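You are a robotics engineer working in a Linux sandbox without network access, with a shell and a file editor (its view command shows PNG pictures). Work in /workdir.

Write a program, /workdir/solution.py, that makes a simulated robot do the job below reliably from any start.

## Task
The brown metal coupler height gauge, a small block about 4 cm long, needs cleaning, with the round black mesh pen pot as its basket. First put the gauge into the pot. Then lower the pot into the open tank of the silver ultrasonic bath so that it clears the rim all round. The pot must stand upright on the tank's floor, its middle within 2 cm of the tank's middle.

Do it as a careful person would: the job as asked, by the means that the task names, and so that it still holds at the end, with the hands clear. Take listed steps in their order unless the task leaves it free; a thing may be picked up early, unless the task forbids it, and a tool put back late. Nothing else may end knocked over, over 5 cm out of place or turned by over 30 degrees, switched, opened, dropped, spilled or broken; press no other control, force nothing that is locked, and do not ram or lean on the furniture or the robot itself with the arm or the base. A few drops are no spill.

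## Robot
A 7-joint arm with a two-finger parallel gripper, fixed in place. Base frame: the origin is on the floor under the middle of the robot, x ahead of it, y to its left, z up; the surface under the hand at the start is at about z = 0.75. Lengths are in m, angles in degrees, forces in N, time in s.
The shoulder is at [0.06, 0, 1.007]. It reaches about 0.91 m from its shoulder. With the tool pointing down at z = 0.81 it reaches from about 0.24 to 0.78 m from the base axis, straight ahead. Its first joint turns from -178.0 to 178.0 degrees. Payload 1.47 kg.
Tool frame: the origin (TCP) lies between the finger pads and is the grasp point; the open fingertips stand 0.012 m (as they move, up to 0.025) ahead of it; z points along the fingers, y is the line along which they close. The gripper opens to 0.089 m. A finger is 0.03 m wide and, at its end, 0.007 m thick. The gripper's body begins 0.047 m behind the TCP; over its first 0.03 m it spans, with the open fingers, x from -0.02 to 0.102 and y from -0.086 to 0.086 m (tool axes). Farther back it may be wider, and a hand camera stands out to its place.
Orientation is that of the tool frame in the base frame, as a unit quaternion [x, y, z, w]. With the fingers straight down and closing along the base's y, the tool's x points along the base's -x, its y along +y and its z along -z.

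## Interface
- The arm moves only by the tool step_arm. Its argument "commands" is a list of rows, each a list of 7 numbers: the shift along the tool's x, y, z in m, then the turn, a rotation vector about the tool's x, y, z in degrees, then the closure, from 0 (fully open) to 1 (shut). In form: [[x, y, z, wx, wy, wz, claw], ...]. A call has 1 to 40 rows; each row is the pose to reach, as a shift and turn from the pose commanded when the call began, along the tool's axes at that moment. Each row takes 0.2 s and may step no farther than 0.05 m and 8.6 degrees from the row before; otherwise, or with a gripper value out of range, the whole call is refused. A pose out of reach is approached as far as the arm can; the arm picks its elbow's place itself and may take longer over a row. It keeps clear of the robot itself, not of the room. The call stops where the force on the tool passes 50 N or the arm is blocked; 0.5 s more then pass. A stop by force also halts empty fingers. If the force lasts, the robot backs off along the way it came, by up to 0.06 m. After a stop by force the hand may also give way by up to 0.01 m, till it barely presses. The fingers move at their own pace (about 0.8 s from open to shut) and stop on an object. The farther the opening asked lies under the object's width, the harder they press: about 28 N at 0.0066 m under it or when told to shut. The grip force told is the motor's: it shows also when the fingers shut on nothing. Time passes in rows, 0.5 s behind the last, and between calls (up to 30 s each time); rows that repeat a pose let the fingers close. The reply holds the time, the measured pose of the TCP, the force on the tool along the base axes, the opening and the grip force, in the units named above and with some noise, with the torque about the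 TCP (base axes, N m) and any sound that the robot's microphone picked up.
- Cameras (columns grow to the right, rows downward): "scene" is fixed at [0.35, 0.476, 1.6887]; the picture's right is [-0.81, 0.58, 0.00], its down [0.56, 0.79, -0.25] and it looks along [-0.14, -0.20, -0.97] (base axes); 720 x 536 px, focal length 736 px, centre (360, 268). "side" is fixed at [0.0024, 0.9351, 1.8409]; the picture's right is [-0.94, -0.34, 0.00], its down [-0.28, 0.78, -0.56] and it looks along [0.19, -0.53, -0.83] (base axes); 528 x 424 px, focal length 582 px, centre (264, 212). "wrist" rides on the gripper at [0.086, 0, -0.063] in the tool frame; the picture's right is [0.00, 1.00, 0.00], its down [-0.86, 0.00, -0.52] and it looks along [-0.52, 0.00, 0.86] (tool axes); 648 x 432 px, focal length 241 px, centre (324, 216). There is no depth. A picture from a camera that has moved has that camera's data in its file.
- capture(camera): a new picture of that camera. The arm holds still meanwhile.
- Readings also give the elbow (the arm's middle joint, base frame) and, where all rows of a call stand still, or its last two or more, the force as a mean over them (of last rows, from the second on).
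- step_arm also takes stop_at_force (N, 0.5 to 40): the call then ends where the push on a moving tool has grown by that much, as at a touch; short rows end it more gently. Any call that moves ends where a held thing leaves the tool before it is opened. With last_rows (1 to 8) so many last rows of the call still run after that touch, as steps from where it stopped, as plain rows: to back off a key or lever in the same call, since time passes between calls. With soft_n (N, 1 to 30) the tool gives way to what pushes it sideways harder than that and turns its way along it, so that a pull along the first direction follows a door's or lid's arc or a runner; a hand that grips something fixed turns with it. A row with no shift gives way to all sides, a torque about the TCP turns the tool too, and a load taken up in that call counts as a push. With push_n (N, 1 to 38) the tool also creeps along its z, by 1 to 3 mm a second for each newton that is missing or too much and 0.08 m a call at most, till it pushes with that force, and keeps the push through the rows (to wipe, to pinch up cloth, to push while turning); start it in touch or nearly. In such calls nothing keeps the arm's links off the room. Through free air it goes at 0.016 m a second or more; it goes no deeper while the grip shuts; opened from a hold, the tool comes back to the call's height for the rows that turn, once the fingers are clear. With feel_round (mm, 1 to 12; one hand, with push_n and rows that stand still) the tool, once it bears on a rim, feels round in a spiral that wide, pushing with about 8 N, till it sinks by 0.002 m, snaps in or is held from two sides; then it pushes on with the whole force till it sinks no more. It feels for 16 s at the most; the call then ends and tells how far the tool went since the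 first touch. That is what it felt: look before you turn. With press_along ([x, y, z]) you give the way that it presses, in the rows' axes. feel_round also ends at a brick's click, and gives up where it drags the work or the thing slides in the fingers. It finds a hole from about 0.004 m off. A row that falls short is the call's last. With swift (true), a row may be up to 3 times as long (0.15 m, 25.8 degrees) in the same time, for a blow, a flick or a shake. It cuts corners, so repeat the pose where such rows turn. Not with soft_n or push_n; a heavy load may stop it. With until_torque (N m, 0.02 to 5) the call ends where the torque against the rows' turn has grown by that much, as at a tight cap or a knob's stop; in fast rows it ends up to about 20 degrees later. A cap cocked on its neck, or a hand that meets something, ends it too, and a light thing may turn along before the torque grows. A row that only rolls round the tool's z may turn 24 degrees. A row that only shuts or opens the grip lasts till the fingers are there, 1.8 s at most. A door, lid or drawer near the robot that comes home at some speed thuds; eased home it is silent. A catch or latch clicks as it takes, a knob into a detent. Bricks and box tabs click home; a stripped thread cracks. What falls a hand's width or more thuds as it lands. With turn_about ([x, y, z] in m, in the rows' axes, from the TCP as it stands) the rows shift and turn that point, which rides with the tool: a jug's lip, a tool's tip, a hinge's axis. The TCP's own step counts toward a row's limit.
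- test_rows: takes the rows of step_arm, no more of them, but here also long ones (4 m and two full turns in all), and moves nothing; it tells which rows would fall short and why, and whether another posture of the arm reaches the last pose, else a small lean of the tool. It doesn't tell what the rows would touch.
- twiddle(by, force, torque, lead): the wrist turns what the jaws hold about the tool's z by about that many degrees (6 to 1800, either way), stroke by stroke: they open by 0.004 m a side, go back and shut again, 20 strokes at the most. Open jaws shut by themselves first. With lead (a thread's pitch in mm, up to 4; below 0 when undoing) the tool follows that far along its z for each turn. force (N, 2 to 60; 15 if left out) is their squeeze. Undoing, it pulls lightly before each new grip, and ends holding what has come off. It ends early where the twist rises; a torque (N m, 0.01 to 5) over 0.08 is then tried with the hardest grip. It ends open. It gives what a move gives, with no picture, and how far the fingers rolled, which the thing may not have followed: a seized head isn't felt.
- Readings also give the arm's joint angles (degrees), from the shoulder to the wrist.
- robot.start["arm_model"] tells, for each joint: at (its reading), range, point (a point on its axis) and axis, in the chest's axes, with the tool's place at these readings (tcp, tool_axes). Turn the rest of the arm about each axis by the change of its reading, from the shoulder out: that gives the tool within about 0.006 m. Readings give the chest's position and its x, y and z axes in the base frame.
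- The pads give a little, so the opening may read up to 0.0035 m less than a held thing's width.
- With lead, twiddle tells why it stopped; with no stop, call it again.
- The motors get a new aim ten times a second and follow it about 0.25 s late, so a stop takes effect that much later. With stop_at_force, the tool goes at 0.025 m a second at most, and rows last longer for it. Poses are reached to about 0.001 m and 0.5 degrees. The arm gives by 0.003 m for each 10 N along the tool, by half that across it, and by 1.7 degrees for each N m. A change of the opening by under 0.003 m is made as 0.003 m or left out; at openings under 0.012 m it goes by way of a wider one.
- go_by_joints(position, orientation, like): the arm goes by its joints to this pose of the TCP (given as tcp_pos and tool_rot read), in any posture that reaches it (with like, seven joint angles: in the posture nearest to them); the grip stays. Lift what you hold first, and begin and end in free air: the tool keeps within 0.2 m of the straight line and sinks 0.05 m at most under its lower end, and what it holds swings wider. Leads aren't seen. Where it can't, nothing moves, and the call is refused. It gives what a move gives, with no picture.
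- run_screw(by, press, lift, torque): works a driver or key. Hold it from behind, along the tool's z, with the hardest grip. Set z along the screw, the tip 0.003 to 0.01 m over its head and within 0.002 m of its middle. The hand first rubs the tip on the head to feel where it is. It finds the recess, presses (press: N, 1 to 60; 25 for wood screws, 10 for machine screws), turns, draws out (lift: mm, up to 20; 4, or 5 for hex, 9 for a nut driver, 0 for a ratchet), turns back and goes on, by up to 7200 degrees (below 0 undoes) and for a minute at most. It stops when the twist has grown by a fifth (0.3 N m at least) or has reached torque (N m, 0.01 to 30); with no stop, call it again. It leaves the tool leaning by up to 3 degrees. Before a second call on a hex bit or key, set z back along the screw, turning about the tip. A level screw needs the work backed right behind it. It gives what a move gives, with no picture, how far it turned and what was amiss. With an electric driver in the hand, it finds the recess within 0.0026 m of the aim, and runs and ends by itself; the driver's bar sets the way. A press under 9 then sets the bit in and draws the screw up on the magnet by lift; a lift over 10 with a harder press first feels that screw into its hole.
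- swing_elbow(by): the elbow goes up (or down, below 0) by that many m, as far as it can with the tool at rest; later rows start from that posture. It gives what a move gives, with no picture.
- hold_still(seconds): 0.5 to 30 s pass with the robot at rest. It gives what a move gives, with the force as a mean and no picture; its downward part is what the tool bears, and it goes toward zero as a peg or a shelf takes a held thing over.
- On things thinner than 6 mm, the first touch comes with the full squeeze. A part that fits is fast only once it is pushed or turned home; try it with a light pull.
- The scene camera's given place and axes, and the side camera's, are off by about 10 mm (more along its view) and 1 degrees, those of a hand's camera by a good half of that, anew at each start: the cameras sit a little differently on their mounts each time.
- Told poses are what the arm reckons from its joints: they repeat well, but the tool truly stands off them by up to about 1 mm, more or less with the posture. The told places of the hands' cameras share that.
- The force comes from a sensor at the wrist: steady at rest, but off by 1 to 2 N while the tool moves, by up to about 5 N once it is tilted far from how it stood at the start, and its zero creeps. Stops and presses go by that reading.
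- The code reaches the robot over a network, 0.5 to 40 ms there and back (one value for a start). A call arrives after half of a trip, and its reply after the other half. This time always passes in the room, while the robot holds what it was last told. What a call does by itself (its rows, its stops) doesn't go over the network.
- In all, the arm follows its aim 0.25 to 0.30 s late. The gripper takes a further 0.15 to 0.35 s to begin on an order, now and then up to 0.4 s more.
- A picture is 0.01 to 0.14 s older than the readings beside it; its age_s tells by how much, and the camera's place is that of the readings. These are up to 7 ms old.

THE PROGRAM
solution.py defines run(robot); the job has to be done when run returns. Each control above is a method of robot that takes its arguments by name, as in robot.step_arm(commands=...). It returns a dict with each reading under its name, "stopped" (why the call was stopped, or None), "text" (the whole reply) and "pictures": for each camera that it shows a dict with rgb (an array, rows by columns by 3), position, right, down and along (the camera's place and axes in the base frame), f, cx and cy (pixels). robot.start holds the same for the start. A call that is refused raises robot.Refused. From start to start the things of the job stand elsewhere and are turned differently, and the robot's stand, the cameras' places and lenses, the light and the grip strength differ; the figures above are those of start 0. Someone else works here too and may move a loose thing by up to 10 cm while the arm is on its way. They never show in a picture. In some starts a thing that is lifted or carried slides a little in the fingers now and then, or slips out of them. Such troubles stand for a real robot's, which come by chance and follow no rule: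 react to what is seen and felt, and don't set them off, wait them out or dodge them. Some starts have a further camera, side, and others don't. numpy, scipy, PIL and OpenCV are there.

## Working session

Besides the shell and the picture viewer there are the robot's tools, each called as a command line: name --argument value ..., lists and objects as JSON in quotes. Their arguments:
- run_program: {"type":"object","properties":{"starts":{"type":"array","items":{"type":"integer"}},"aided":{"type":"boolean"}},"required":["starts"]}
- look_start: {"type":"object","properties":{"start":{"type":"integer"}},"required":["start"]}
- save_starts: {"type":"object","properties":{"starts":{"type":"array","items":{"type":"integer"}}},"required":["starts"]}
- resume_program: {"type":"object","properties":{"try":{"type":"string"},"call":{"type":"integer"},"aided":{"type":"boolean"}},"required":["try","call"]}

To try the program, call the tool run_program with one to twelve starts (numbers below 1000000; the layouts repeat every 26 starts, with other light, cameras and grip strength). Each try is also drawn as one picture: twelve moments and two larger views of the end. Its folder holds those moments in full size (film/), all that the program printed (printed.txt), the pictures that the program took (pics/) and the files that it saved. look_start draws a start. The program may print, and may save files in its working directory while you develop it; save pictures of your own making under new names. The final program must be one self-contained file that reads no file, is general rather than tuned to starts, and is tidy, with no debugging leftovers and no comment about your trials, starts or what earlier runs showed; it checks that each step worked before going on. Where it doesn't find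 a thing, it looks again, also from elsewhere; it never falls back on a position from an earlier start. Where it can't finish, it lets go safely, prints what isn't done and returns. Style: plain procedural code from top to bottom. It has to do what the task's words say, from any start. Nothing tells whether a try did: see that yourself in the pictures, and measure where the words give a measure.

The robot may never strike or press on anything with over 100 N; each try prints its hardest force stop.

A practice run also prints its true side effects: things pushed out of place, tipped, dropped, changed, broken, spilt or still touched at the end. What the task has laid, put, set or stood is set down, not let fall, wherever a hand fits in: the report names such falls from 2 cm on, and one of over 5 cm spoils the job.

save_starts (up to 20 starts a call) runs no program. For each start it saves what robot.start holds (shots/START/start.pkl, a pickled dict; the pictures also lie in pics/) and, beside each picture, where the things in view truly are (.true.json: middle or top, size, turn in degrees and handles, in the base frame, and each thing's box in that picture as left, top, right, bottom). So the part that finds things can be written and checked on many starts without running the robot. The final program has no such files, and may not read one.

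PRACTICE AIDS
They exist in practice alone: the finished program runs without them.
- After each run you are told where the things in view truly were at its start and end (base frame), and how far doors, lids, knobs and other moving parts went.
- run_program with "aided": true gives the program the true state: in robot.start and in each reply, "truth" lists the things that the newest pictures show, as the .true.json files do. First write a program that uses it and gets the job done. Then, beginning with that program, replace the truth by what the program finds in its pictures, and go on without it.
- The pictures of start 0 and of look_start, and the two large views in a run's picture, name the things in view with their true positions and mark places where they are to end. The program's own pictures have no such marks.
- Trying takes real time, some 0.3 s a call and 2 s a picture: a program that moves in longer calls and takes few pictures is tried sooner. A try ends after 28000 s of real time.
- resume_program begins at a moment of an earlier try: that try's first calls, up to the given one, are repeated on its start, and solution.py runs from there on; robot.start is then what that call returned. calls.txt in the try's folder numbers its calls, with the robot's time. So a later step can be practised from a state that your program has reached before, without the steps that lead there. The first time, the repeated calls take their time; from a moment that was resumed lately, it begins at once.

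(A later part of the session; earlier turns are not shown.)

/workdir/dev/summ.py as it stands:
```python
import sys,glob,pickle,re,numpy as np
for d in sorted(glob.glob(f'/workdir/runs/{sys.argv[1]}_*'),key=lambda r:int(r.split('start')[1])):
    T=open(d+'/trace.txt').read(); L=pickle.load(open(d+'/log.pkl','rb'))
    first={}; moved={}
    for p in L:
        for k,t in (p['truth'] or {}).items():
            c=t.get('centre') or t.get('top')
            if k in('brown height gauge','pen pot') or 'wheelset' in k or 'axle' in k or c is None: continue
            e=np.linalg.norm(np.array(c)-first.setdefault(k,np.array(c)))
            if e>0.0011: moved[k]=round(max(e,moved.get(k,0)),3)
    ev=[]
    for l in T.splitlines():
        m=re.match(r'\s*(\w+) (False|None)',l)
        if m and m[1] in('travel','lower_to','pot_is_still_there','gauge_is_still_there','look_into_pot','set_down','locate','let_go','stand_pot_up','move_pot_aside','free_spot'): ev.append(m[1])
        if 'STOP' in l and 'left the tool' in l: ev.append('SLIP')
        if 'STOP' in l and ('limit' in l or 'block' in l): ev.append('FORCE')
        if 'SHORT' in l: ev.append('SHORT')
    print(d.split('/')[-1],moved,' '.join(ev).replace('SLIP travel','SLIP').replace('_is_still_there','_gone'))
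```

resume_program --try "013_start33" --call 53 --aided true

```text
start 33: the program ran to its end; ended at 2596 s after 1156 calls; force stops 0; side effects: none; picture: runs/043_start33/film.png
truly, at the start (base frame, m): brown height gauge middle [0.258, 0.547, 0.756], turned -61.0 degrees; pen pot middle [0.291, 0.345, 0.799], turned 153.0 degrees; bath top [0.447, 0.415, 0.81], turned -90.0 degrees; wheelset middle [0.084, 0.415, 0.768], turned -59.0 degrees; flat wagon middle [0.16, 0.37, 0.772], turned -90.0 degrees; wheelset middle [0.094, 0.474, 0.768], turned -102.0 degrees; wheelset middle [0.086, 0.492, 0.768], turned -86.0 degrees; goods van middle [0.16, 0.52, 0.787], turned -90.0 degrees; track rubber middle [-0.13, 0.41, 0.76], turned -75.0 degrees; open wagon middle [0.01, 0.63, 0.785], turned -90.0 degrees
truly, at the end (base frame, m): brown height gauge middle [0.256, 0.662, 0.766], turned 109.0 degrees; pen pot middle [0.261, 0.672, 0.807], turned -112.0 degrees; bath top [0.447, 0.415, 0.81], turned -90.0 degrees; throttle power key middle [0.141, 0.72, 0.81], slid to -0.0 (shut 0.0, open 0.002); direction slider middle [0.101, 0.71, 0.815], slid to 0.018 (shut 0.0, open 0.018); speed knob middle [0.121, 0.788, 0.818], turned to 0.0 degrees (shut 0.0, open 270.0); goods van middle [0.16, 0.52, 0.787], turned -90.0 degrees; label printer power button middle [0.373, 0.775, 0.833], slid to -0.0 (shut 0.0, open 0.002); open wagon middle [0.01, 0.63, 0.785], turned -90.0 degrees; wheelset middle [0.086, 0.492, 0.768], turned -86.0 degrees; wheelset middle [0.094, 0.474, 0.768], turned -102.0 degrees; wash bottle middle [0.479, 0.605, 0.855], turned 180.0 degrees; model shunter middle [0.01, 0.815, 0.794], turned -90.0 degrees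; throttle cord middle [0.424, 0.691, 0.761]; sponge middle [0.27, 0.88, 0.766]; wheelset middle [0.084, 0.415, 0.768], turned -59.0 degrees
truly, parts that move: ultrasonic bath timer knob turns from 0 (shut) to 270 (open) degrees: 0 at the start, 0 to 0 on the way, 0 at the end; ultrasonic bath power button slides from 0 (shut) to 2 (open) mm: -0 at the start, -0 to -0 on the way, -0 at the end; throttle power key slides from 0 (shut) to 2 (open) mm: -0 at the start, -0 to -0 on the way, -0 at the end; direction slider slides from 0 (shut) to 18 (open) mm: 18 at the start, 18 to 18 on the way, 18 at the end; label printer power button slides from 0 (shut) to 2 (open) mm: -0 at the start, -0 to -0 on the way, -0 at the end; speed knob turns from 0 (shut) to 270 (open) degrees: 0 at the start, 0 to 0 on the way, 0 at the end; open wagon axle turns from 0 (shut) to 360 (open) degrees: -0 at the start, -0 to -0 on the way, -0 at the end; led strip switch slides from 0 (shut) to 2 (open) mm: -0 at the start, -0 to -0 on the way, -0 at the end
slip at [0.284, 0.502, 0.863, -92.924, 21.53, -42.526] ['stand_pot_up']
Not done: the gauge is not in the pot, and the loaded pot does not stand in the middle of the tank; too many tries failed.
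```

resume_program --try "028_start55" --call 82 --aided true

```text
start 55: the program ran to its end; ended at 450 s after 120 calls; force stops 0; side effects: none; picture: runs/044_start55/film.png
truly, at the start (base frame, m): brown height gauge middle [0.318, 0.625, 0.756], turned -78.0 degrees; pen pot middle [0.319, 0.437, 0.799], turned -141.0 degrees; bath top [0.497, 0.515, 0.81], turned -90.0 degrees; flat wagon middle [0.21, 0.47, 0.772], turned -90.0 degrees; ultrasonic bath power button middle [0.407, 0.42, 0.776], slid to -0.0 (shut 0.0, open 0.002); ultrasonic bath timer knob middle [0.401, 0.481, 0.782], turned to 0.0 degrees (shut 0.0, open 270.0); ultrasonic bath middle [0.497, 0.515, 0.84], turned -90.0 degrees; wheelset middle [0.134, 0.515, 0.768], turned -59.0 degrees; goods van middle [0.21, 0.62, 0.787], turned -90.0 degrees; wheelset middle [0.144, 0.574, 0.768], turned -102.0 degrees; wheelset middle [0.136, 0.592, 0.768], turned -86.0 degrees
truly, at the end (base frame, m): brown height gauge middle [0.474, 0.518, 0.82], turned -108.0 degrees; pen pot middle [0.495, 0.516, 0.859], turned 96.0 degrees; bath top [0.497, 0.515, 0.81], turned -90.0 degrees; ultrasonic bath middle [0.497, 0.515, 0.84], turned -90.0 degrees; ultrasonic bath timer knob middle [0.401, 0.481, 0.782], turned to 0.0 degrees (shut 0.0, open 270.0); ultrasonic bath plug middle [0.677, 0.64, 0.86], turned -90.0 degrees; wash bottle middle [0.529, 0.705, 0.855], turned 180.0 degrees; ultrasonic bath cord middle [0.639, 0.634, 0.774]; flat wagon middle [0.21, 0.47, 0.772], turned -90.0 degrees; goods van middle [0.21, 0.62, 0.787], turned -90.0 degrees; throttle cord middle [0.475, 0.791, 0.761]
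truly, parts that move: ultrasonic bath power button slides from 0 (shut) to 2 (open) mm: -0 at the start, -0 to -0 on the way, -0 at the end; ultrasonic bath timer knob turns from 0 (shut) to 270 (open) degrees: 0 at the start, 0 to 0 on the way, 0 at the end; throttle power key slides from 0 (shut) to 2 (open) mm: -0 at the start, -0 to -0 on the way, -0 at the end; direction slider slides from 0 (shut) to 18 (open) mm: 18 at the start, 18 to 18 on the way, 18 at the end; speed knob turns from 0 (shut) to 270 (open) degrees: 0 at the start, 0 to 0 on the way, 0 at the end; label printer power button slides from 0 (shut) to 2 (open) mm: -0 at the start, -0 to -0 on the way, -0 at the end; open wagon axle turns from 0 (shut) to 360 (open) degrees: -0 at the start, -0 to -0 on the way, -0 at the end
slip at [0.335, 0.508, 0.979, 0.917, -0.003, 0.344] ['lower_pot_into_tank']
Done: the gauge is in the pot, and the pot stands in the middle of the tank.
```

```bash
cd /workdir && for n in 042 043 044; do python dev/summ.py $n; grep -h "fallen_grip\|SHORT\|free_spot\|refine\|grip True\|set_down" runs/${n}_*/trace.txt | cut -c1-175; done
```

```text
042_start70 {} stand_pot_up stand_pot_up look_into_pot stand_pot_up stand_pot_up locate let_go
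  refine_fallen_pot None | t475 [0.056, 0.716, 0.888, -150.078, 12.838, 7.594] 0.0346 F 0.0 j [93, 3, -17, 70] 
  refine_fallen_pot None | t515 [0.056, 0.718, 0.886, -150.078, 13.228, 7.459] 0.0346 F 0.1 j [94, 1, -16, 70] 
  refine_fallen_pot [0.221, 0.352, 262.0] | t590 [0.157, 0.338, 0.886, -165.162, 14.481, 3.624] 0.0346 F 0.0 j [88, -8, -24, 83] 
  fallen_grip ([0.221, 0.352, 0.794, -98.0, -1.392, -9.903],0.024) | t590 [0.157, 0.338, 0.886, -165.162, 14.481, 3.624] 0.0346 F 0.0 j [88, -8, -24, 83] 
    grip True | t608 [0.221, 0.352, 0.794, -98.061, -1.355, -9.992] 0.0783 F 11.2 j [98, -31, 4, -18] 
  free_spot [0.233, 0.579, 0.794, -94.07, 14.344, -10.815] | t608 [0.221, 0.352, 0.794, -98.061, -1.355, -9.992] 0.0783 F 11.2 j [98, -31, 4, -18] 
    set_down True | t623 [0.233, 0.579, 0.893, -94.103, 14.339, -11.015] 0.0889 F 0.1 j [97, -25, -1, -10] 
  refine_fallen_pot [0.246, 0.576, -94.0] | t661 [0.181, 0.558, 0.888, -165.177, 14.016, 3.561] 0.0334 F 0.1 j [69, 15, -24, 83] 
  fallen_grip ([0.243, 0.54, 0.793, -90.493, 9.95, 43.551],0.015) | t661 [0.181, 0.558, 0.888, -165.177, 14.016, 3.561] 0.0334 F 0.1 j [69, 15, -24, 83] 
    grip True | t682 [0.243, 0.54, 0.794, -90.438, 10.226, 43.771] 0.0794 F 11.4 j [107, -50, -44, 40] 
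  free_spot [0.232, 0.534, 0.836, -51.333, 28.74, -35.917] | t682 [0.243, 0.54, 0.794, -90.438, 10.226, 43.771] 0.0794 F 11.4 j [107, -50, -44, 40] 
    set_down True | t698 [0.232, 0.534, 0.906, -50.959, 28.852, -35.79] 0.0889 F 0.0 j [78, 15, -40, -39] 
043_start33 {} SLIP set_down stand_pot_up stand_pot_up look_into_pot look_into_pot look_into_pot look_into_pot look_into_pot look_into_pot look_into_pot look_into_pot look_into_pot look_into_pot look_into_pot look_into_pot look_into_pot look_into_pot look_into_pot look_into_pot look_into_pot look_into_pot look_into_pot look_into_pot look_into_pot look_into_pot look_into_pot look_into_pot look_into_pot look_into_pot look_into_pot look_into_pot look_into_pot look_into_pot look_into_pot look_into_pot look_into_pot look_into_pot look_into_pot look_into_pot look_into_pot look_into_pot look_into_pot look_into_pot look_into_pot look_into_pot look_into_pot look_into_pot look_into_pot look_into_pot look_into_pot look_into_pot look_into_pot look_into_pot look_into_pot look_into_pot look_into_pot look_into_pot look_into_pot look_into_pot look_into_pot look_into_pot look_into_pot look_into_pot look_into_pot look_into_pot look_into_pot look_into_pot let_go
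  refine_fallen_pot [0.289, 0.465, 96.0] | t146 [0.225, 0.445, 0.887, -164.933, 14.439, 3.88] 0.0344 F 0.0 j [83, -9, -19, 73] 
  fallen_grip ([0.284, 0.502, 0.793, -92.842, 21.756, -42.84],0.009) | t146 [0.225, 0.445, 0.887, -164.933, 14.439, 3.88] 0.0344 F 0.0 j [83, -9, -19, 73] 
    grip True | t165 [0.284, 0.503, 0.793, -92.924, 21.618, -42.449] 0.08 F 11.9 j [81, -4, -25, -5] 
  free_spot [0.257, 0.601, 0.836, -101.667, 9.302, 45.05] | t165 [0.284, 0.503, 0.793, -92.924, 21.618, -42.449] 0.08 F 11.9 j [81, -4, -25, -5] 
    set_down False | t166 [0.284, 0.502, 0.863, -92.924, 21.53, -42.526] 0.0752 F 0.0 j [81, -4, -26, -8] stopped in row 5: the held thing left th
  refine_fallen_pot [0.307, 0.477, 102.0] | t205 [0.243, 0.455, 0.887, -164.933, 14.455, 3.766] 0.034 F 0.0 j [71, 1, -20, 71] 
  fallen_grip ([0.298, 0.512, 0.793, -86.075, 29.588, -29.567],0.005) | t205 [0.243, 0.455, 0.887, -164.933, 14.455, 3.766] 0.034 F 0.0 j [71, 1, -20, 71] 
    grip True | t225 [0.299, 0.512, 0.793, -86.271, 29.471, -29.54] 0.0785 F 9.4 j [73, 8, -40, 2] 
  free_spot [0.257, 0.613, 0.835, -106.0, 15.436, 53.831] | t225 [0.299, 0.512, 0.793, -86.271, 29.471, -29.54] 0.0785 F 9.4 j [73, 8, -40, 2] 
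    set_down True | t241 [0.257, 0.613, 0.905, -105.766, 15.333, 54.117] 0.0887 F 0.1 j [80, -13, -16, 15] 
044_start55 {} stand_pot_up stand_pot_up SLIP
  refine_fallen_pot [0.312, 0.542, 94.0] | t203 [0.248, 0.521, 0.887, -165.162, 14.466, 3.738] 0.034 F 0.1 j [71, 3, -19, 72] 
  fallen_grip ([0.311, 0.542, 0.794, -86.0, 6.318, 0.442],0.017) | t203 [0.248, 0.521, 0.887, -165.162, 14.466, 3.738] 0.034 F 0.1 j [71, 3, -19, 72] 
    grip True | t221 [0.311, 0.543, 0.795, -85.86, 5.991, 0.379] 0.0788 F 9.4 j [61, 7, -13, -18] 
  free_spot [0.294, 0.544, 0.794, -269.5, -6.333, -0.055] | t221 [0.311, 0.543, 0.795, -85.86, 5.991, 0.379] 0.0788 F 9.4 j [61, 7, -13, -18] 
    set_down True | t241 [0.295, 0.544, 0.893, -269.838, -6.162, -0.171] 0.0884 F 0.0 j [77, -16, 15, 146] 
  refine_fallen_pot [0.293, 0.547, -92.0] | t284 [0.228, 0.527, 0.886, -165.162, 14.481, 3.624] 0.0344 F 0.1 j [76, 1, -19, 74] 
  fallen_grip ([0.292, 0.51, 0.793, -93.751, -1.907, 44.128],0.019) | t284 [0.228, 0.527, 0.886, -165.162, 14.481, 3.624] 0.0344 F 0.1 j [76, 1, -19, 74] 
    grip True | t304 [0.292, 0.51, 0.792, -93.667, -1.836, 43.818] 0.0788 F 9.1 j [90, -28, 112, -121] 
  free_spot [0.292, 0.546, 0.836, -44.333, 32.903, -32.146] | t304 [0.292, 0.51, 0.792, -93.667, -1.836, 43.818] 0.0788 F 9.1 j [90, -28, 112, -121] 
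    set_down True | t320 [0.292, 0.546, 0.906, -44.158, 32.892, -32.268] 0.0888 F 0.0 j [103, -42, -7, -65] 
      grip True | t376 [0.335, 0.506, 0.828, 0.802, -0.116, 0.228] 0.08 F 9.2 j [43, 21, -14, -110] 
      grip True | t429 [0.353, 0.495, 0.828, 0.347, 14.25, 0.158] 0.0796 F 9.3 j [44, 21, -32, -95] 
  set_down True | t445 [0.495, 0.516, 0.957, -0.231, 14.25, -0.029] 0.0888 F 0.1 j [40, 20, -26, -116] 
```

```bash
cd /workdir; ls; ls runs | tail -20; wc -l dev/[abcd]_*.py; cat dev/a_motion.py
```

```text
build.sh
cat.py
dev
handview.py
m.png
m1.png
m2.png
m3.png
maps.py
mont.py
pics
runs
shots
solution.py
start0
tab.py
032_start70
033_start34
034_start49
035_start55
036_start73
037_start33
038_start70
039_start70
040_start70
041_start74
041_start75
041_start76
041_start77
041_start78
041_start79
041_start80
041_start81
042_start70
043_start33
044_start55
  387 dev/a_motion.py
  100 dev/b_camera.py
  254 dev/c_find.py
  298 dev/d_task.py
 1039 total
"""Put the height gauge into the mesh pot, then stand the pot in the tank of the ultrasonic bath.

A pose is an array [x, y, z, yaw, lean_x, lean_y]: the TCP, the hand's turn about the vertical
(0: fingers closing along y, camera on the -x side) and how far the fingers point towards +x and +y.
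The bath is (x, y, yaw), its own x running across the tank, away from its front panel; the gauge is
(x, y, yaw), the pot (x, y, height of its foot) and a fallen pot (x, y, the way its mouth points).
All of them are found with the hand's camera.
"""
from contextlib import suppress

import cv2
import numpy as np
from scipy.optimize import least_squares
from scipy.spatial.transform import Rotation

TABLE = 0.75
BATH_HALF, TANK_HALF = np.array([0.088, 0.135]), np.array([0.060, 0.107])
BATH_TOP, TANK_FLOOR = TABLE + 0.18, TABLE + 0.06
POT_RADIUS, POT_HEIGHT = 0.040, 0.098
SHOULDER = np.array([0.06, 0.0, 1.007])
LEAST_STRETCH, MOST_STRETCH, EASY_REACH = 0.22, 0.64, 0.62
FULL_OPENING, WIDE_OPENING, NARROW_OPENING = 0.0887, 0.052, 0.034
LENS = np.array([[0.086, 0.0, -0.063]])
GAUGE_IN_HAND = np.array([[x, y, 0.032] for x in (-0.022, 0.0, 0.022) for y in (-0.02, 0.0, 0.02)])
OVER_POT, OVER_BATH, SAFE_HEIGHT = TABLE + 0.143, TABLE + 0.25, TABLE + 0.32
CELL = 0.002

# The bench lies ahead and to the left of the robot. A survey pose is its offset from the bench's
# middle, its height, the hand's turn from the arm's bearing and its pitch.
BENCH = np.array([0.33, 0.52])
SURVEY = [(-0.07, -0.10, 1.10, 64, 0), (-0.03, -0.06, 1.10, 27, -10), (0.04, -0.10, 1.12, 54, -18),
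          (-0.04, 0.04, 1.09, 138, -15), (-0.01, -0.06, 1.12, 170, -10), (-0.06, -0.08, 1.10, 234, 0)]
SURVEY_SHIFTS = [(0.0, 0.0), (0.0, 0.07), (0.0, -0.12), (-0.14, 0.03)]
ROUNDS = 40

state = {}


# ---------------------------------------------------------------- geometry

def turn2(yaw):
    c, s = np.cos(np.radians(yaw)), np.sin(np.radians(yaw))
    return np.array([[c, -s], [s, c]])


def rotation(pose):
    """The tool's orientation for one pose or an array of poses."""
    yaw, lean_x, lean_y = np.radians(np.asarray(pose)[..., 3:]).T
    zero = np.zeros_like(yaw)
    return (Rotation.from_rotvec(np.stack([lean_y, -lean_x, zero], -1))
            * Rotation.from_rotvec(np.stack([zero, zero, yaw], -1)) * Rotation.from_quat([0, 1, 0, 0]))


def bearing(place):
    return np.degrees(np.arctan2(place[1] - SHOULDER[1], place[0] - SHOULDER[0]))


def spin(yaw, roll=0, pitch=0):
    return Rotation.from_euler("ZXY", [yaw, roll, pitch], degrees=True)


def make_pose(place, yaw, pitch=0.0, roll=0.0):
    """Pitch leans the fingers away from the camera, roll along their closing line.
    The yaw is wound into the range of the last joint."""
    top = bearing(place)
    return np.array([*place, top - (top - yaw) % 360, *(turn2(yaw) @ [pitch, roll])])


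def pose_of(place, turn):
    """The pose for a place and an orientation of the tool."""
    axis = turn.apply([0, 0, 1])
    lean = turn2(np.degrees(np.arctan2(axis[1], axis[0])))[:, 0] * np.degrees(np.arccos(np.clip(-axis[2], -1, 1)))
    yaw = -np.degrees((rotation([*place, 0, *lean]).inv() * turn).as_rotvec()[2])
    return np.array([*make_pose(place, yaw)[:4], *lean])


def raised(pose, by):
    return pose + np.array([0, 0, by, 0, 0, 0])


def backed(pose, by):
    return pose - np.pad(rotation(pose).apply([0, 0, by]), (0, 3))


def stretch(pose):
    """How far upper arm and forearm have to span for this pose."""
    axis = rotation(pose).apply([0, 0, 1])
    wrist = pose[:3] - 0.247 * axis - SHOULDER
    along = wrist @ axis
    return np.hypot(np.linalg.norm(wrist - along * axis) - 0.076, along)


def within_joint_ranges(pose):
    return 20 <= bearing(pose) - pose[3] <= 340 and LEAST_STRETCH <= stretch(pose) <= MOST_STRETCH


def leaned_into_reach(pose):
    """The pose, with the fingers pointed outwards as far as it takes to reach it."""
    pose = np.array(pose, float)
    for _ in range(60):
        if stretch(pose) <= MOST_STRETCH:
            break
        pose[4:] += turn2(bearing(pose)) @ [0.5, 0]
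    return pose


def link_angle(opening):
    return np.arccos((opening / 2 - 0.009) / 0.055)


def tip_ahead(opening):
    return 0.055 * np.sin(link_angle(opening)) - 0.030


def hand_boxes(opening):
    """The hand as boxes (x0, x1, y0, y1, z0, z1) in the tool frame; the camera's three come last."""
    half, tip = opening / 2, tip_ahead(opening)
    angle = link_angle(opening) - np.radians(27.5)
    knuckle_y, knuckle_z = 0.035 + 0.055 * np.cos(angle), 0.055 * np.sin(angle) - 0.091
    finger = [(-0.016, 0.016, half, half + 0.007, tip - 0.010, tip),
              (-0.016, 0.016, half, half + 0.014, tip - 0.040, tip - 0.010),
              (-0.015, 0.015, half, half + 0.024, tip - 0.072, tip - 0.040),
              (-0.008, 0.008, half + 0.02, half + 0.036, tip - 0.072, tip - 0.050),
              (-0.008, 0.008, 0.045, knuckle_y, knuckle_z - 0.020, knuckle_z + 0.010)]
    return (finger + [(a, b, -d, -c, e, f) for a, b, c, d, e, f in finger]
            + [(-0.028, 0.028, -0.052, 0.052, -0.080, -0.047), (-0.037, 0.037, -0.050, 0.050, -0.180, -0.080),
               (-0.056, -0.030, -0.018, 0.018, -0.123, -0.083),
               (0.035, 0.080, -0.006, 0.006, -0.125, -0.085), (0.074, 0.101, -0.015, 0.015, -0.098, -0.064),
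               (0.101, 0.110, -0.015, 0.015, -0.092, -0.076)])


def box_points(box, spacing):
    """Points on the edges of a box."""
    axes = [np.linspace(a, b, 2 + int((b - a) / spacing)) for a, b in zip(box[::2], box[1::2])]
    grid = np.stack(np.meshgrid(*axes, indexing="ij"), -1).reshape(-1, 3)
    on_face = np.isclose(grid, box[::2]) | np.isclose(grid, box[1::2])
    return grid[on_face.sum(1) >= 2]


def circle(radius, z, count):
    angle = np.arange(count) * 2 * np.pi / count
    return np.stack([radius * np.cos(angle), radius * np.sin(angle), np.full(count, z)], -1)


def hand_points(opening):
    wrist = circle(0.115, -0.21, 24)
    return np.vstack([box_points(box, 0.012) for box in hand_boxes(opening)] + [wrist])


def placed(points, poses):
    """Tool-frame points in the base frame, for each of the poses."""
    poses = np.atleast_2d(poses)
    return points @ rotation(poses).as_matrix().transpose(0, 2, 1) + poses[:, None, :3]


def outside_rectangle(local, half):
    over = np.abs(local) - half
    return np.linalg.norm(np.maximum(over, 0), axis=-1) + np.minimum(over.max(-1), 0)


def outside_prism(beside, above):
    return np.hypot(np.maximum(beside, 0), np.maximum(above, 0)) + np.minimum(np.maximum(beside, above), 0)


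def in_bath_frame(xy):
    return (np.asarray(xy) - state["bath"][:2]) @ turn2(state["bath"][2])


def clearance(points, with_pot=True):
    """The least distance from each set of points to the bath, its controls, the wall behind it, bottle and pot."""
    xy, z, bath = points[..., :2], points[..., 2], state["bath"]
    local = in_bath_frame(xy)
    casing = np.maximum(outside_rectangle(local, BATH_HALF), -outside_rectangle(local, TANK_HALF))
    gap = np.minimum(outside_prism(casing, z - BATH_TOP), bath[0] + 0.17 - xy[..., 0])
    posts = [(bath[:2] + turn2(bath[2]) @ [-0.094, -0.034], 0.014, TABLE + 0.045),
             (bath[:2] + turn2(bath[2]) @ [-0.086, -0.095], 0.008, TABLE + 0.035)]
    if state["bottle"] is not None:
        posts += [(state["bottle"], 0.042, TABLE + 0.15), (state["bottle"], 0.030, TABLE + 0.215)]
    if with_pot and state["pot"] is not None:
        posts.append((state["pot"][:2], POT_RADIUS, state["pot"][2] + POT_HEIGHT))
    for middle, radius, top in posts:
        gap = np.minimum(gap, outside_prism(np.linalg.norm(xy - middle, axis=-1) - radius, z - top))
    return gap.min(-1)


# ---------------------------------------------------------------- moving

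def note(reading):
    """Keep the newest readings, and the pose that they tell."""
    pose = pose_of(reading["tcp_pos"], Rotation.from_quat(reading["tool_rot"]))
    by_joint = bearing(pose) - 180 - reading["joint angles"][6]
    pose[3] = by_joint + (pose[3] - by_joint + 180) % 360 - 180
    state.update(pose=pose, joints=reading["joint angles"], opening=reading["gripper_width"], stopped=reading["stopped"])


def between(start, goal, step, turn):
    """Poses from after the start up to the goal, at most this step and turn apart."""
    change = np.abs(goal - start)
    count = int(max(np.linalg.norm(change[:3]) / step, (change[3] + np.linalg.norm(change[4:])) / turn)) + 1
    return list(np.linspace(start, goal, count + 1)[1:])


def line(start, goal, step):
    return [leaned_into_reach(pose) for pose in between(start, goal, step, 6)]


def follow(poses, **options):
    """Go through the poses; False if a touch, a lost load or the end of the arm's reach cut the move short."""
    poses = np.vstack([between(a, b, 0.045, 7.5) for a, b in zip([state["pose"]] + poses, poses)])
    for first in range(0, len(poses), 24):
        part = poses[first:first + 24]
        back = rotation(state["pose"]).inv()
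        rows = np.column_stack([back.apply(part[:, :3] - state["pose"][:3]),
                                np.degrees((back * rotation(part)).as_rotvec()), np.full(len(part), state["claw"])])
        note(state["robot"].step_arm(commands=np.vstack([rows, rows[-1]]).tolist(), **options))
        if state["stopped"] or len(between(state["pose"], part[-1], 0.006, 4)) > 1:
            return False
    return True


def move(goal, step=0.03):
    return follow(line(state["pose"], goal, step))


def feel_towards(goal, force=3.0):
    """Creep to the goal; False if something was touched on the way."""
    return follow(line(state["pose"], goal, 0.004), stop_at_force=force)


def set_fingers(opening):
    state["claw"] = float(np.clip(1 - opening / FULL_OPENING, 0, 1))
    note(state["robot"].step_arm(commands=[[0, 0, 0, 0, 0, 0, state["claw"]]] * 2))


def grip(least):
    """Take hold of a thing at least this wide and ease the squeeze; False if there is none."""
    set_fingers(0)
    width = state["opening"]
    if width >= least:
        set_fingers(width - 0.004)
    return width >= least


def straighten_arm():
    """Bring the elbow back over the line from the shoulder to the hand, from which it strays in long turns."""
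    pose, joints = state["pose"], state["joints"]
    if abs(joints[2]) + abs(joints[4]) > 40:
        like = [bearing(pose), -20, 0, 110, 0, 80, bearing(pose) - 180 - pose[3]]
        with suppress(state["robot"].Refused):
            note(state["robot"].go_by_joints(position=pose[:3].tolist(), orientation=rotation(pose).as_quat().tolist(),
                                             like=np.array(like).tolist()))


def rise(height):
    return move(raised(state["pose"], max(height - state["pose"][2], 0)), 0.02)


def open_fingers(opening):
    """Set the empty fingers, high enough for them to sweep clear of the bath."""
    rise(OVER_BATH)
    set_fingers(opening)


def travel(goal, load=None, lowest=OVER_POT):
    """Go up, across at the lowest height at which hand and load are clear, and down to the goal."""
    start, points, step = state["pose"], hand_points(state["opening"]), 0.035
    if load is not None:
        points, step = np.vstack([points, load]), 0.018
    height = max(start[2], goal[2], lowest)
    while True:
        up, over = raised(start, height - start[2]), raised(goal, height - goal[2])
        room = clearance(placed(points, line(up, up, step) + line(up, over, 0.012)))
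        if height > SAFE_HEIGHT or room.min() >= np.clip(min(room[0], room[-1]) - 0.002, 0.004, 0.02):
            corners = [start, up, up, over, over, goal]
            return follow([pose for a, b in zip(corners, corners[1:]) for pose in line(a, b, step)])
        height += 0.01


# ---------------------------------------------------------------- choosing poses

def table_depths(points):
    """How far the points lie inside the bare table, and how far once small things on it count as table too."""
    places, depths = state["bare map"]
    return np.moveaxis(sample(depths + 0.1, (points[..., 1::-1] - places[0, 0, 1::-1]) / CELL) - 0.1, -1, 0)


def best_pose(options, opening, with_pot=True):
    """Of (pose, cost) options the cheapest, counting lack of room as cost; with its clearance.
    Off the bare table the fingers stay above the baseboard, and the rest of the hand above the small things on it."""
    options = [(pose, cost) for pose, cost in options if within_joint_ranges(pose)]
    if not options:
        return None, -1.0
    poses, costs = np.array([pose for pose, _ in options]), np.array([cost for _, cost in options], float)
    points = placed(hand_points(opening), poses)
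    bare, filled = table_depths(points)
    beside = np.maximum(0.06 - np.linalg.norm(points[..., :2] - poses[:, None, :2], axis=-1), bare)
    over_clutter = outside_prism(beside, points[..., 2] - TABLE - 0.058).min(-1)
    over_board = outside_prism(filled, points[..., 2] - TABLE - 0.014).min(-1)
    room = np.min([clearance(points, with_pot), over_clutter + 0.022, over_board + 0.012], axis=0)
    costs += 300 * np.maximum(-over_clutter, 0)
    for failed in state["failed poses"]:
        alike = np.abs((poses[:, 3] - failed[3] + 180) % 360 - 180) < 25
        costs += 4 * alike * (np.linalg.norm(poses[:, :3] - failed[:3], axis=1) < 0.03)
    costs += (150 * np.maximum(0.016 - room, 0) + 1500 * np.maximum(0.009 - room, 0)
              + np.abs(poses[:, 3] - state["pose"][3]) / 400)
    best = np.argmin(costs)
    return poses[best], room[best]


def pose_at_gauge(gauge, yaw, pitch, roll, opening, height, aside=0.0):
    """The pose that puts the pads beside the gauge, with their lowest corner at that height."""
    pose = make_pose([gauge[0], gauge[1], 0], yaw, pitch, roll)
    turn = rotation(pose)
    tips = turn.apply([0, 0, tip_ahead(opening)])
    dip = 0.016 * np.sin(np.radians(abs(pitch))) + 0.008 * np.sin(np.radians(abs(roll)))
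    pose[:2] += turn2(yaw) @ [0.014 * np.sin(np.radians(pitch)) + aside, 0] - tips[:2]
    pose[2] = TABLE + height + dip - tips[2]
    return pose


def narrow_grip(gauge):
    """A grip across the gauge's column, above its foot: the hand then fits deep into the pot."""
    options = [(pose_at_gauge(gauge, gauge[2] + flip + off, pitch, roll, NARROW_OPENING, 0.005),
                abs(off) / 10 + abs(pitch) / 12 + abs(roll) / 6)
               for flip in (0, 180) for off in (0, -8, 8, -16, 16)
               for pitch in (0, -6, 6, -12, 12, -18, 18) for roll in (0, -5, 5, -10, 10)]
    return best_pose(options, NARROW_OPENING)


def fetching_grip(gauge):
    """A grip from any side, to take the gauge out of a corner."""
    slants = [(pitch, 0) for pitch in range(-30, 31, 5)]
    slants += [(0, -0.01), (0, 0.01), (-50, 0.002), (-55, 0.007), (-58, 0.011)]
    options = [(pose_at_gauge(gauge, gauge[2] + off, pitch, 0, WIDE_OPENING, 0.002, aside),
                abs(np.sin(np.radians(2 * off))) / 2 + abs(pitch) / 20 + 30 * abs(aside))
               for off in range(0, 360, 6) for pitch, aside in slants]
    return best_pose(options, WIDE_OPENING)


def pot_grip(pot):
    """A grip round the outside of the pot, under its rim, that needs little turning on the way to the tank."""
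    yaw = state["bath"][2]
    poses = [make_pose(pot + [0, 0, POT_HEIGHT - 0.021], yaw + off, pitch)
             for off in range(-180, 180, 10) for pitch in (0, -7, 7, -14, 14)]
    options = [(pose, np.linalg.norm(pose[4:]) / 10 + abs(pose[3] - yaw) / 200) for pose in poses]
    return best_pose(options, FULL_OPENING, with_pot=False)


def fallen_grip(fallen):
    """A grip round the fallen pot, from over its mouth if there is room, so that a quarter turn stands it up.
    A tightly folded arm swings its elbow far out, so that counts against a grip."""
    options = []
    for pitch, along, most_roll, flips in ((-10, 0, 35, (0, 180)), (0, 0, 38, (0, 180)), (15, 0.02, 32, (0, 180)),
                                           (34, 0.034, 26, (180,)), (44, 0.034, 26, (0, 180)), (54, 0.034, 24, (0,))):
        place = laid_out(np.array([[along, 0, TABLE + POT_RADIUS]]), fallen)[0, 0]
        options += [(backed(pose_of(place, spin(fallen[2], roll, pitch) * rotation([0, 0, 0, flip, 0, 0])), 0.004),
                     4 * (pitch < 30) + abs(roll) / 15 + abs(pitch - 44) / 40)
                    for roll in np.linspace(-most_roll, most_roll, 13) for flip in flips]
    return best_pose([(pose, cost + 200 * max(0.33 - stretch(pose), 0)) for pose, cost in options], FULL_OPENING)


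def release_pose(pot, opening):
    """As deep in the pot as the fingers go with this opening."""
    options = [(make_pose(pot + [0, 0, 0.065 + opening / 2], yaw, pitch), abs(pitch) / 5)
               for yaw in range(0, 360, 10) for pitch in (0, -8, 8)]
    return best_pose(options, opening, with_pot=False)


def viewing_pose(eye):
    """A pose that puts the camera at this place, looking down."""
    poses = [make_pose(eye, yaw, pitch) for yaw in range(0, 360, 15) for pitch in (-15, -25)]
    poses = [pose + np.pad(eye - placed(LENS, pose)[0, 0], (0, 3)) for pose in poses]
    return best_pose([(pose, np.linalg.norm(pose[4:]) / 50) for pose in poses], state["opening"])


def free_spot(grips, radius, away_from):
    """Of grips on a thing at the origin, one shifted to bare table with room round it; or None."""
    spots = state["bare map"][0][::6, ::6].reshape(-1, 3) * [1, 1, 0]
    spots = spots[table_depths(spots)[0] >= radius]
    room = clearance(spots[:, None] + [0, 0, TABLE + 0.06])
    if away_from is not None:
        room = np.minimum(room, np.linalg.norm(spots[:, :2] - away_from[:2], axis=1) - 0.02)
    distance = np.linalg.norm(spots[:, :2] - SHOULDER[:2], axis=1)
    costs = 100 * np.maximum(0.11 - room, 0) + 15 * np.abs(distance - EASY_REACH) - 50 * table_depths(spots)[0]
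    options = [(pose_of(grip[:3] + spots[k], rotation(grip)), costs[k]) for k in costs.argsort()[:80] for grip in grips]
    pose, room = best_pose(options, state["opening"] + 0.01)
    return pose if room >= 0.008 else None
```

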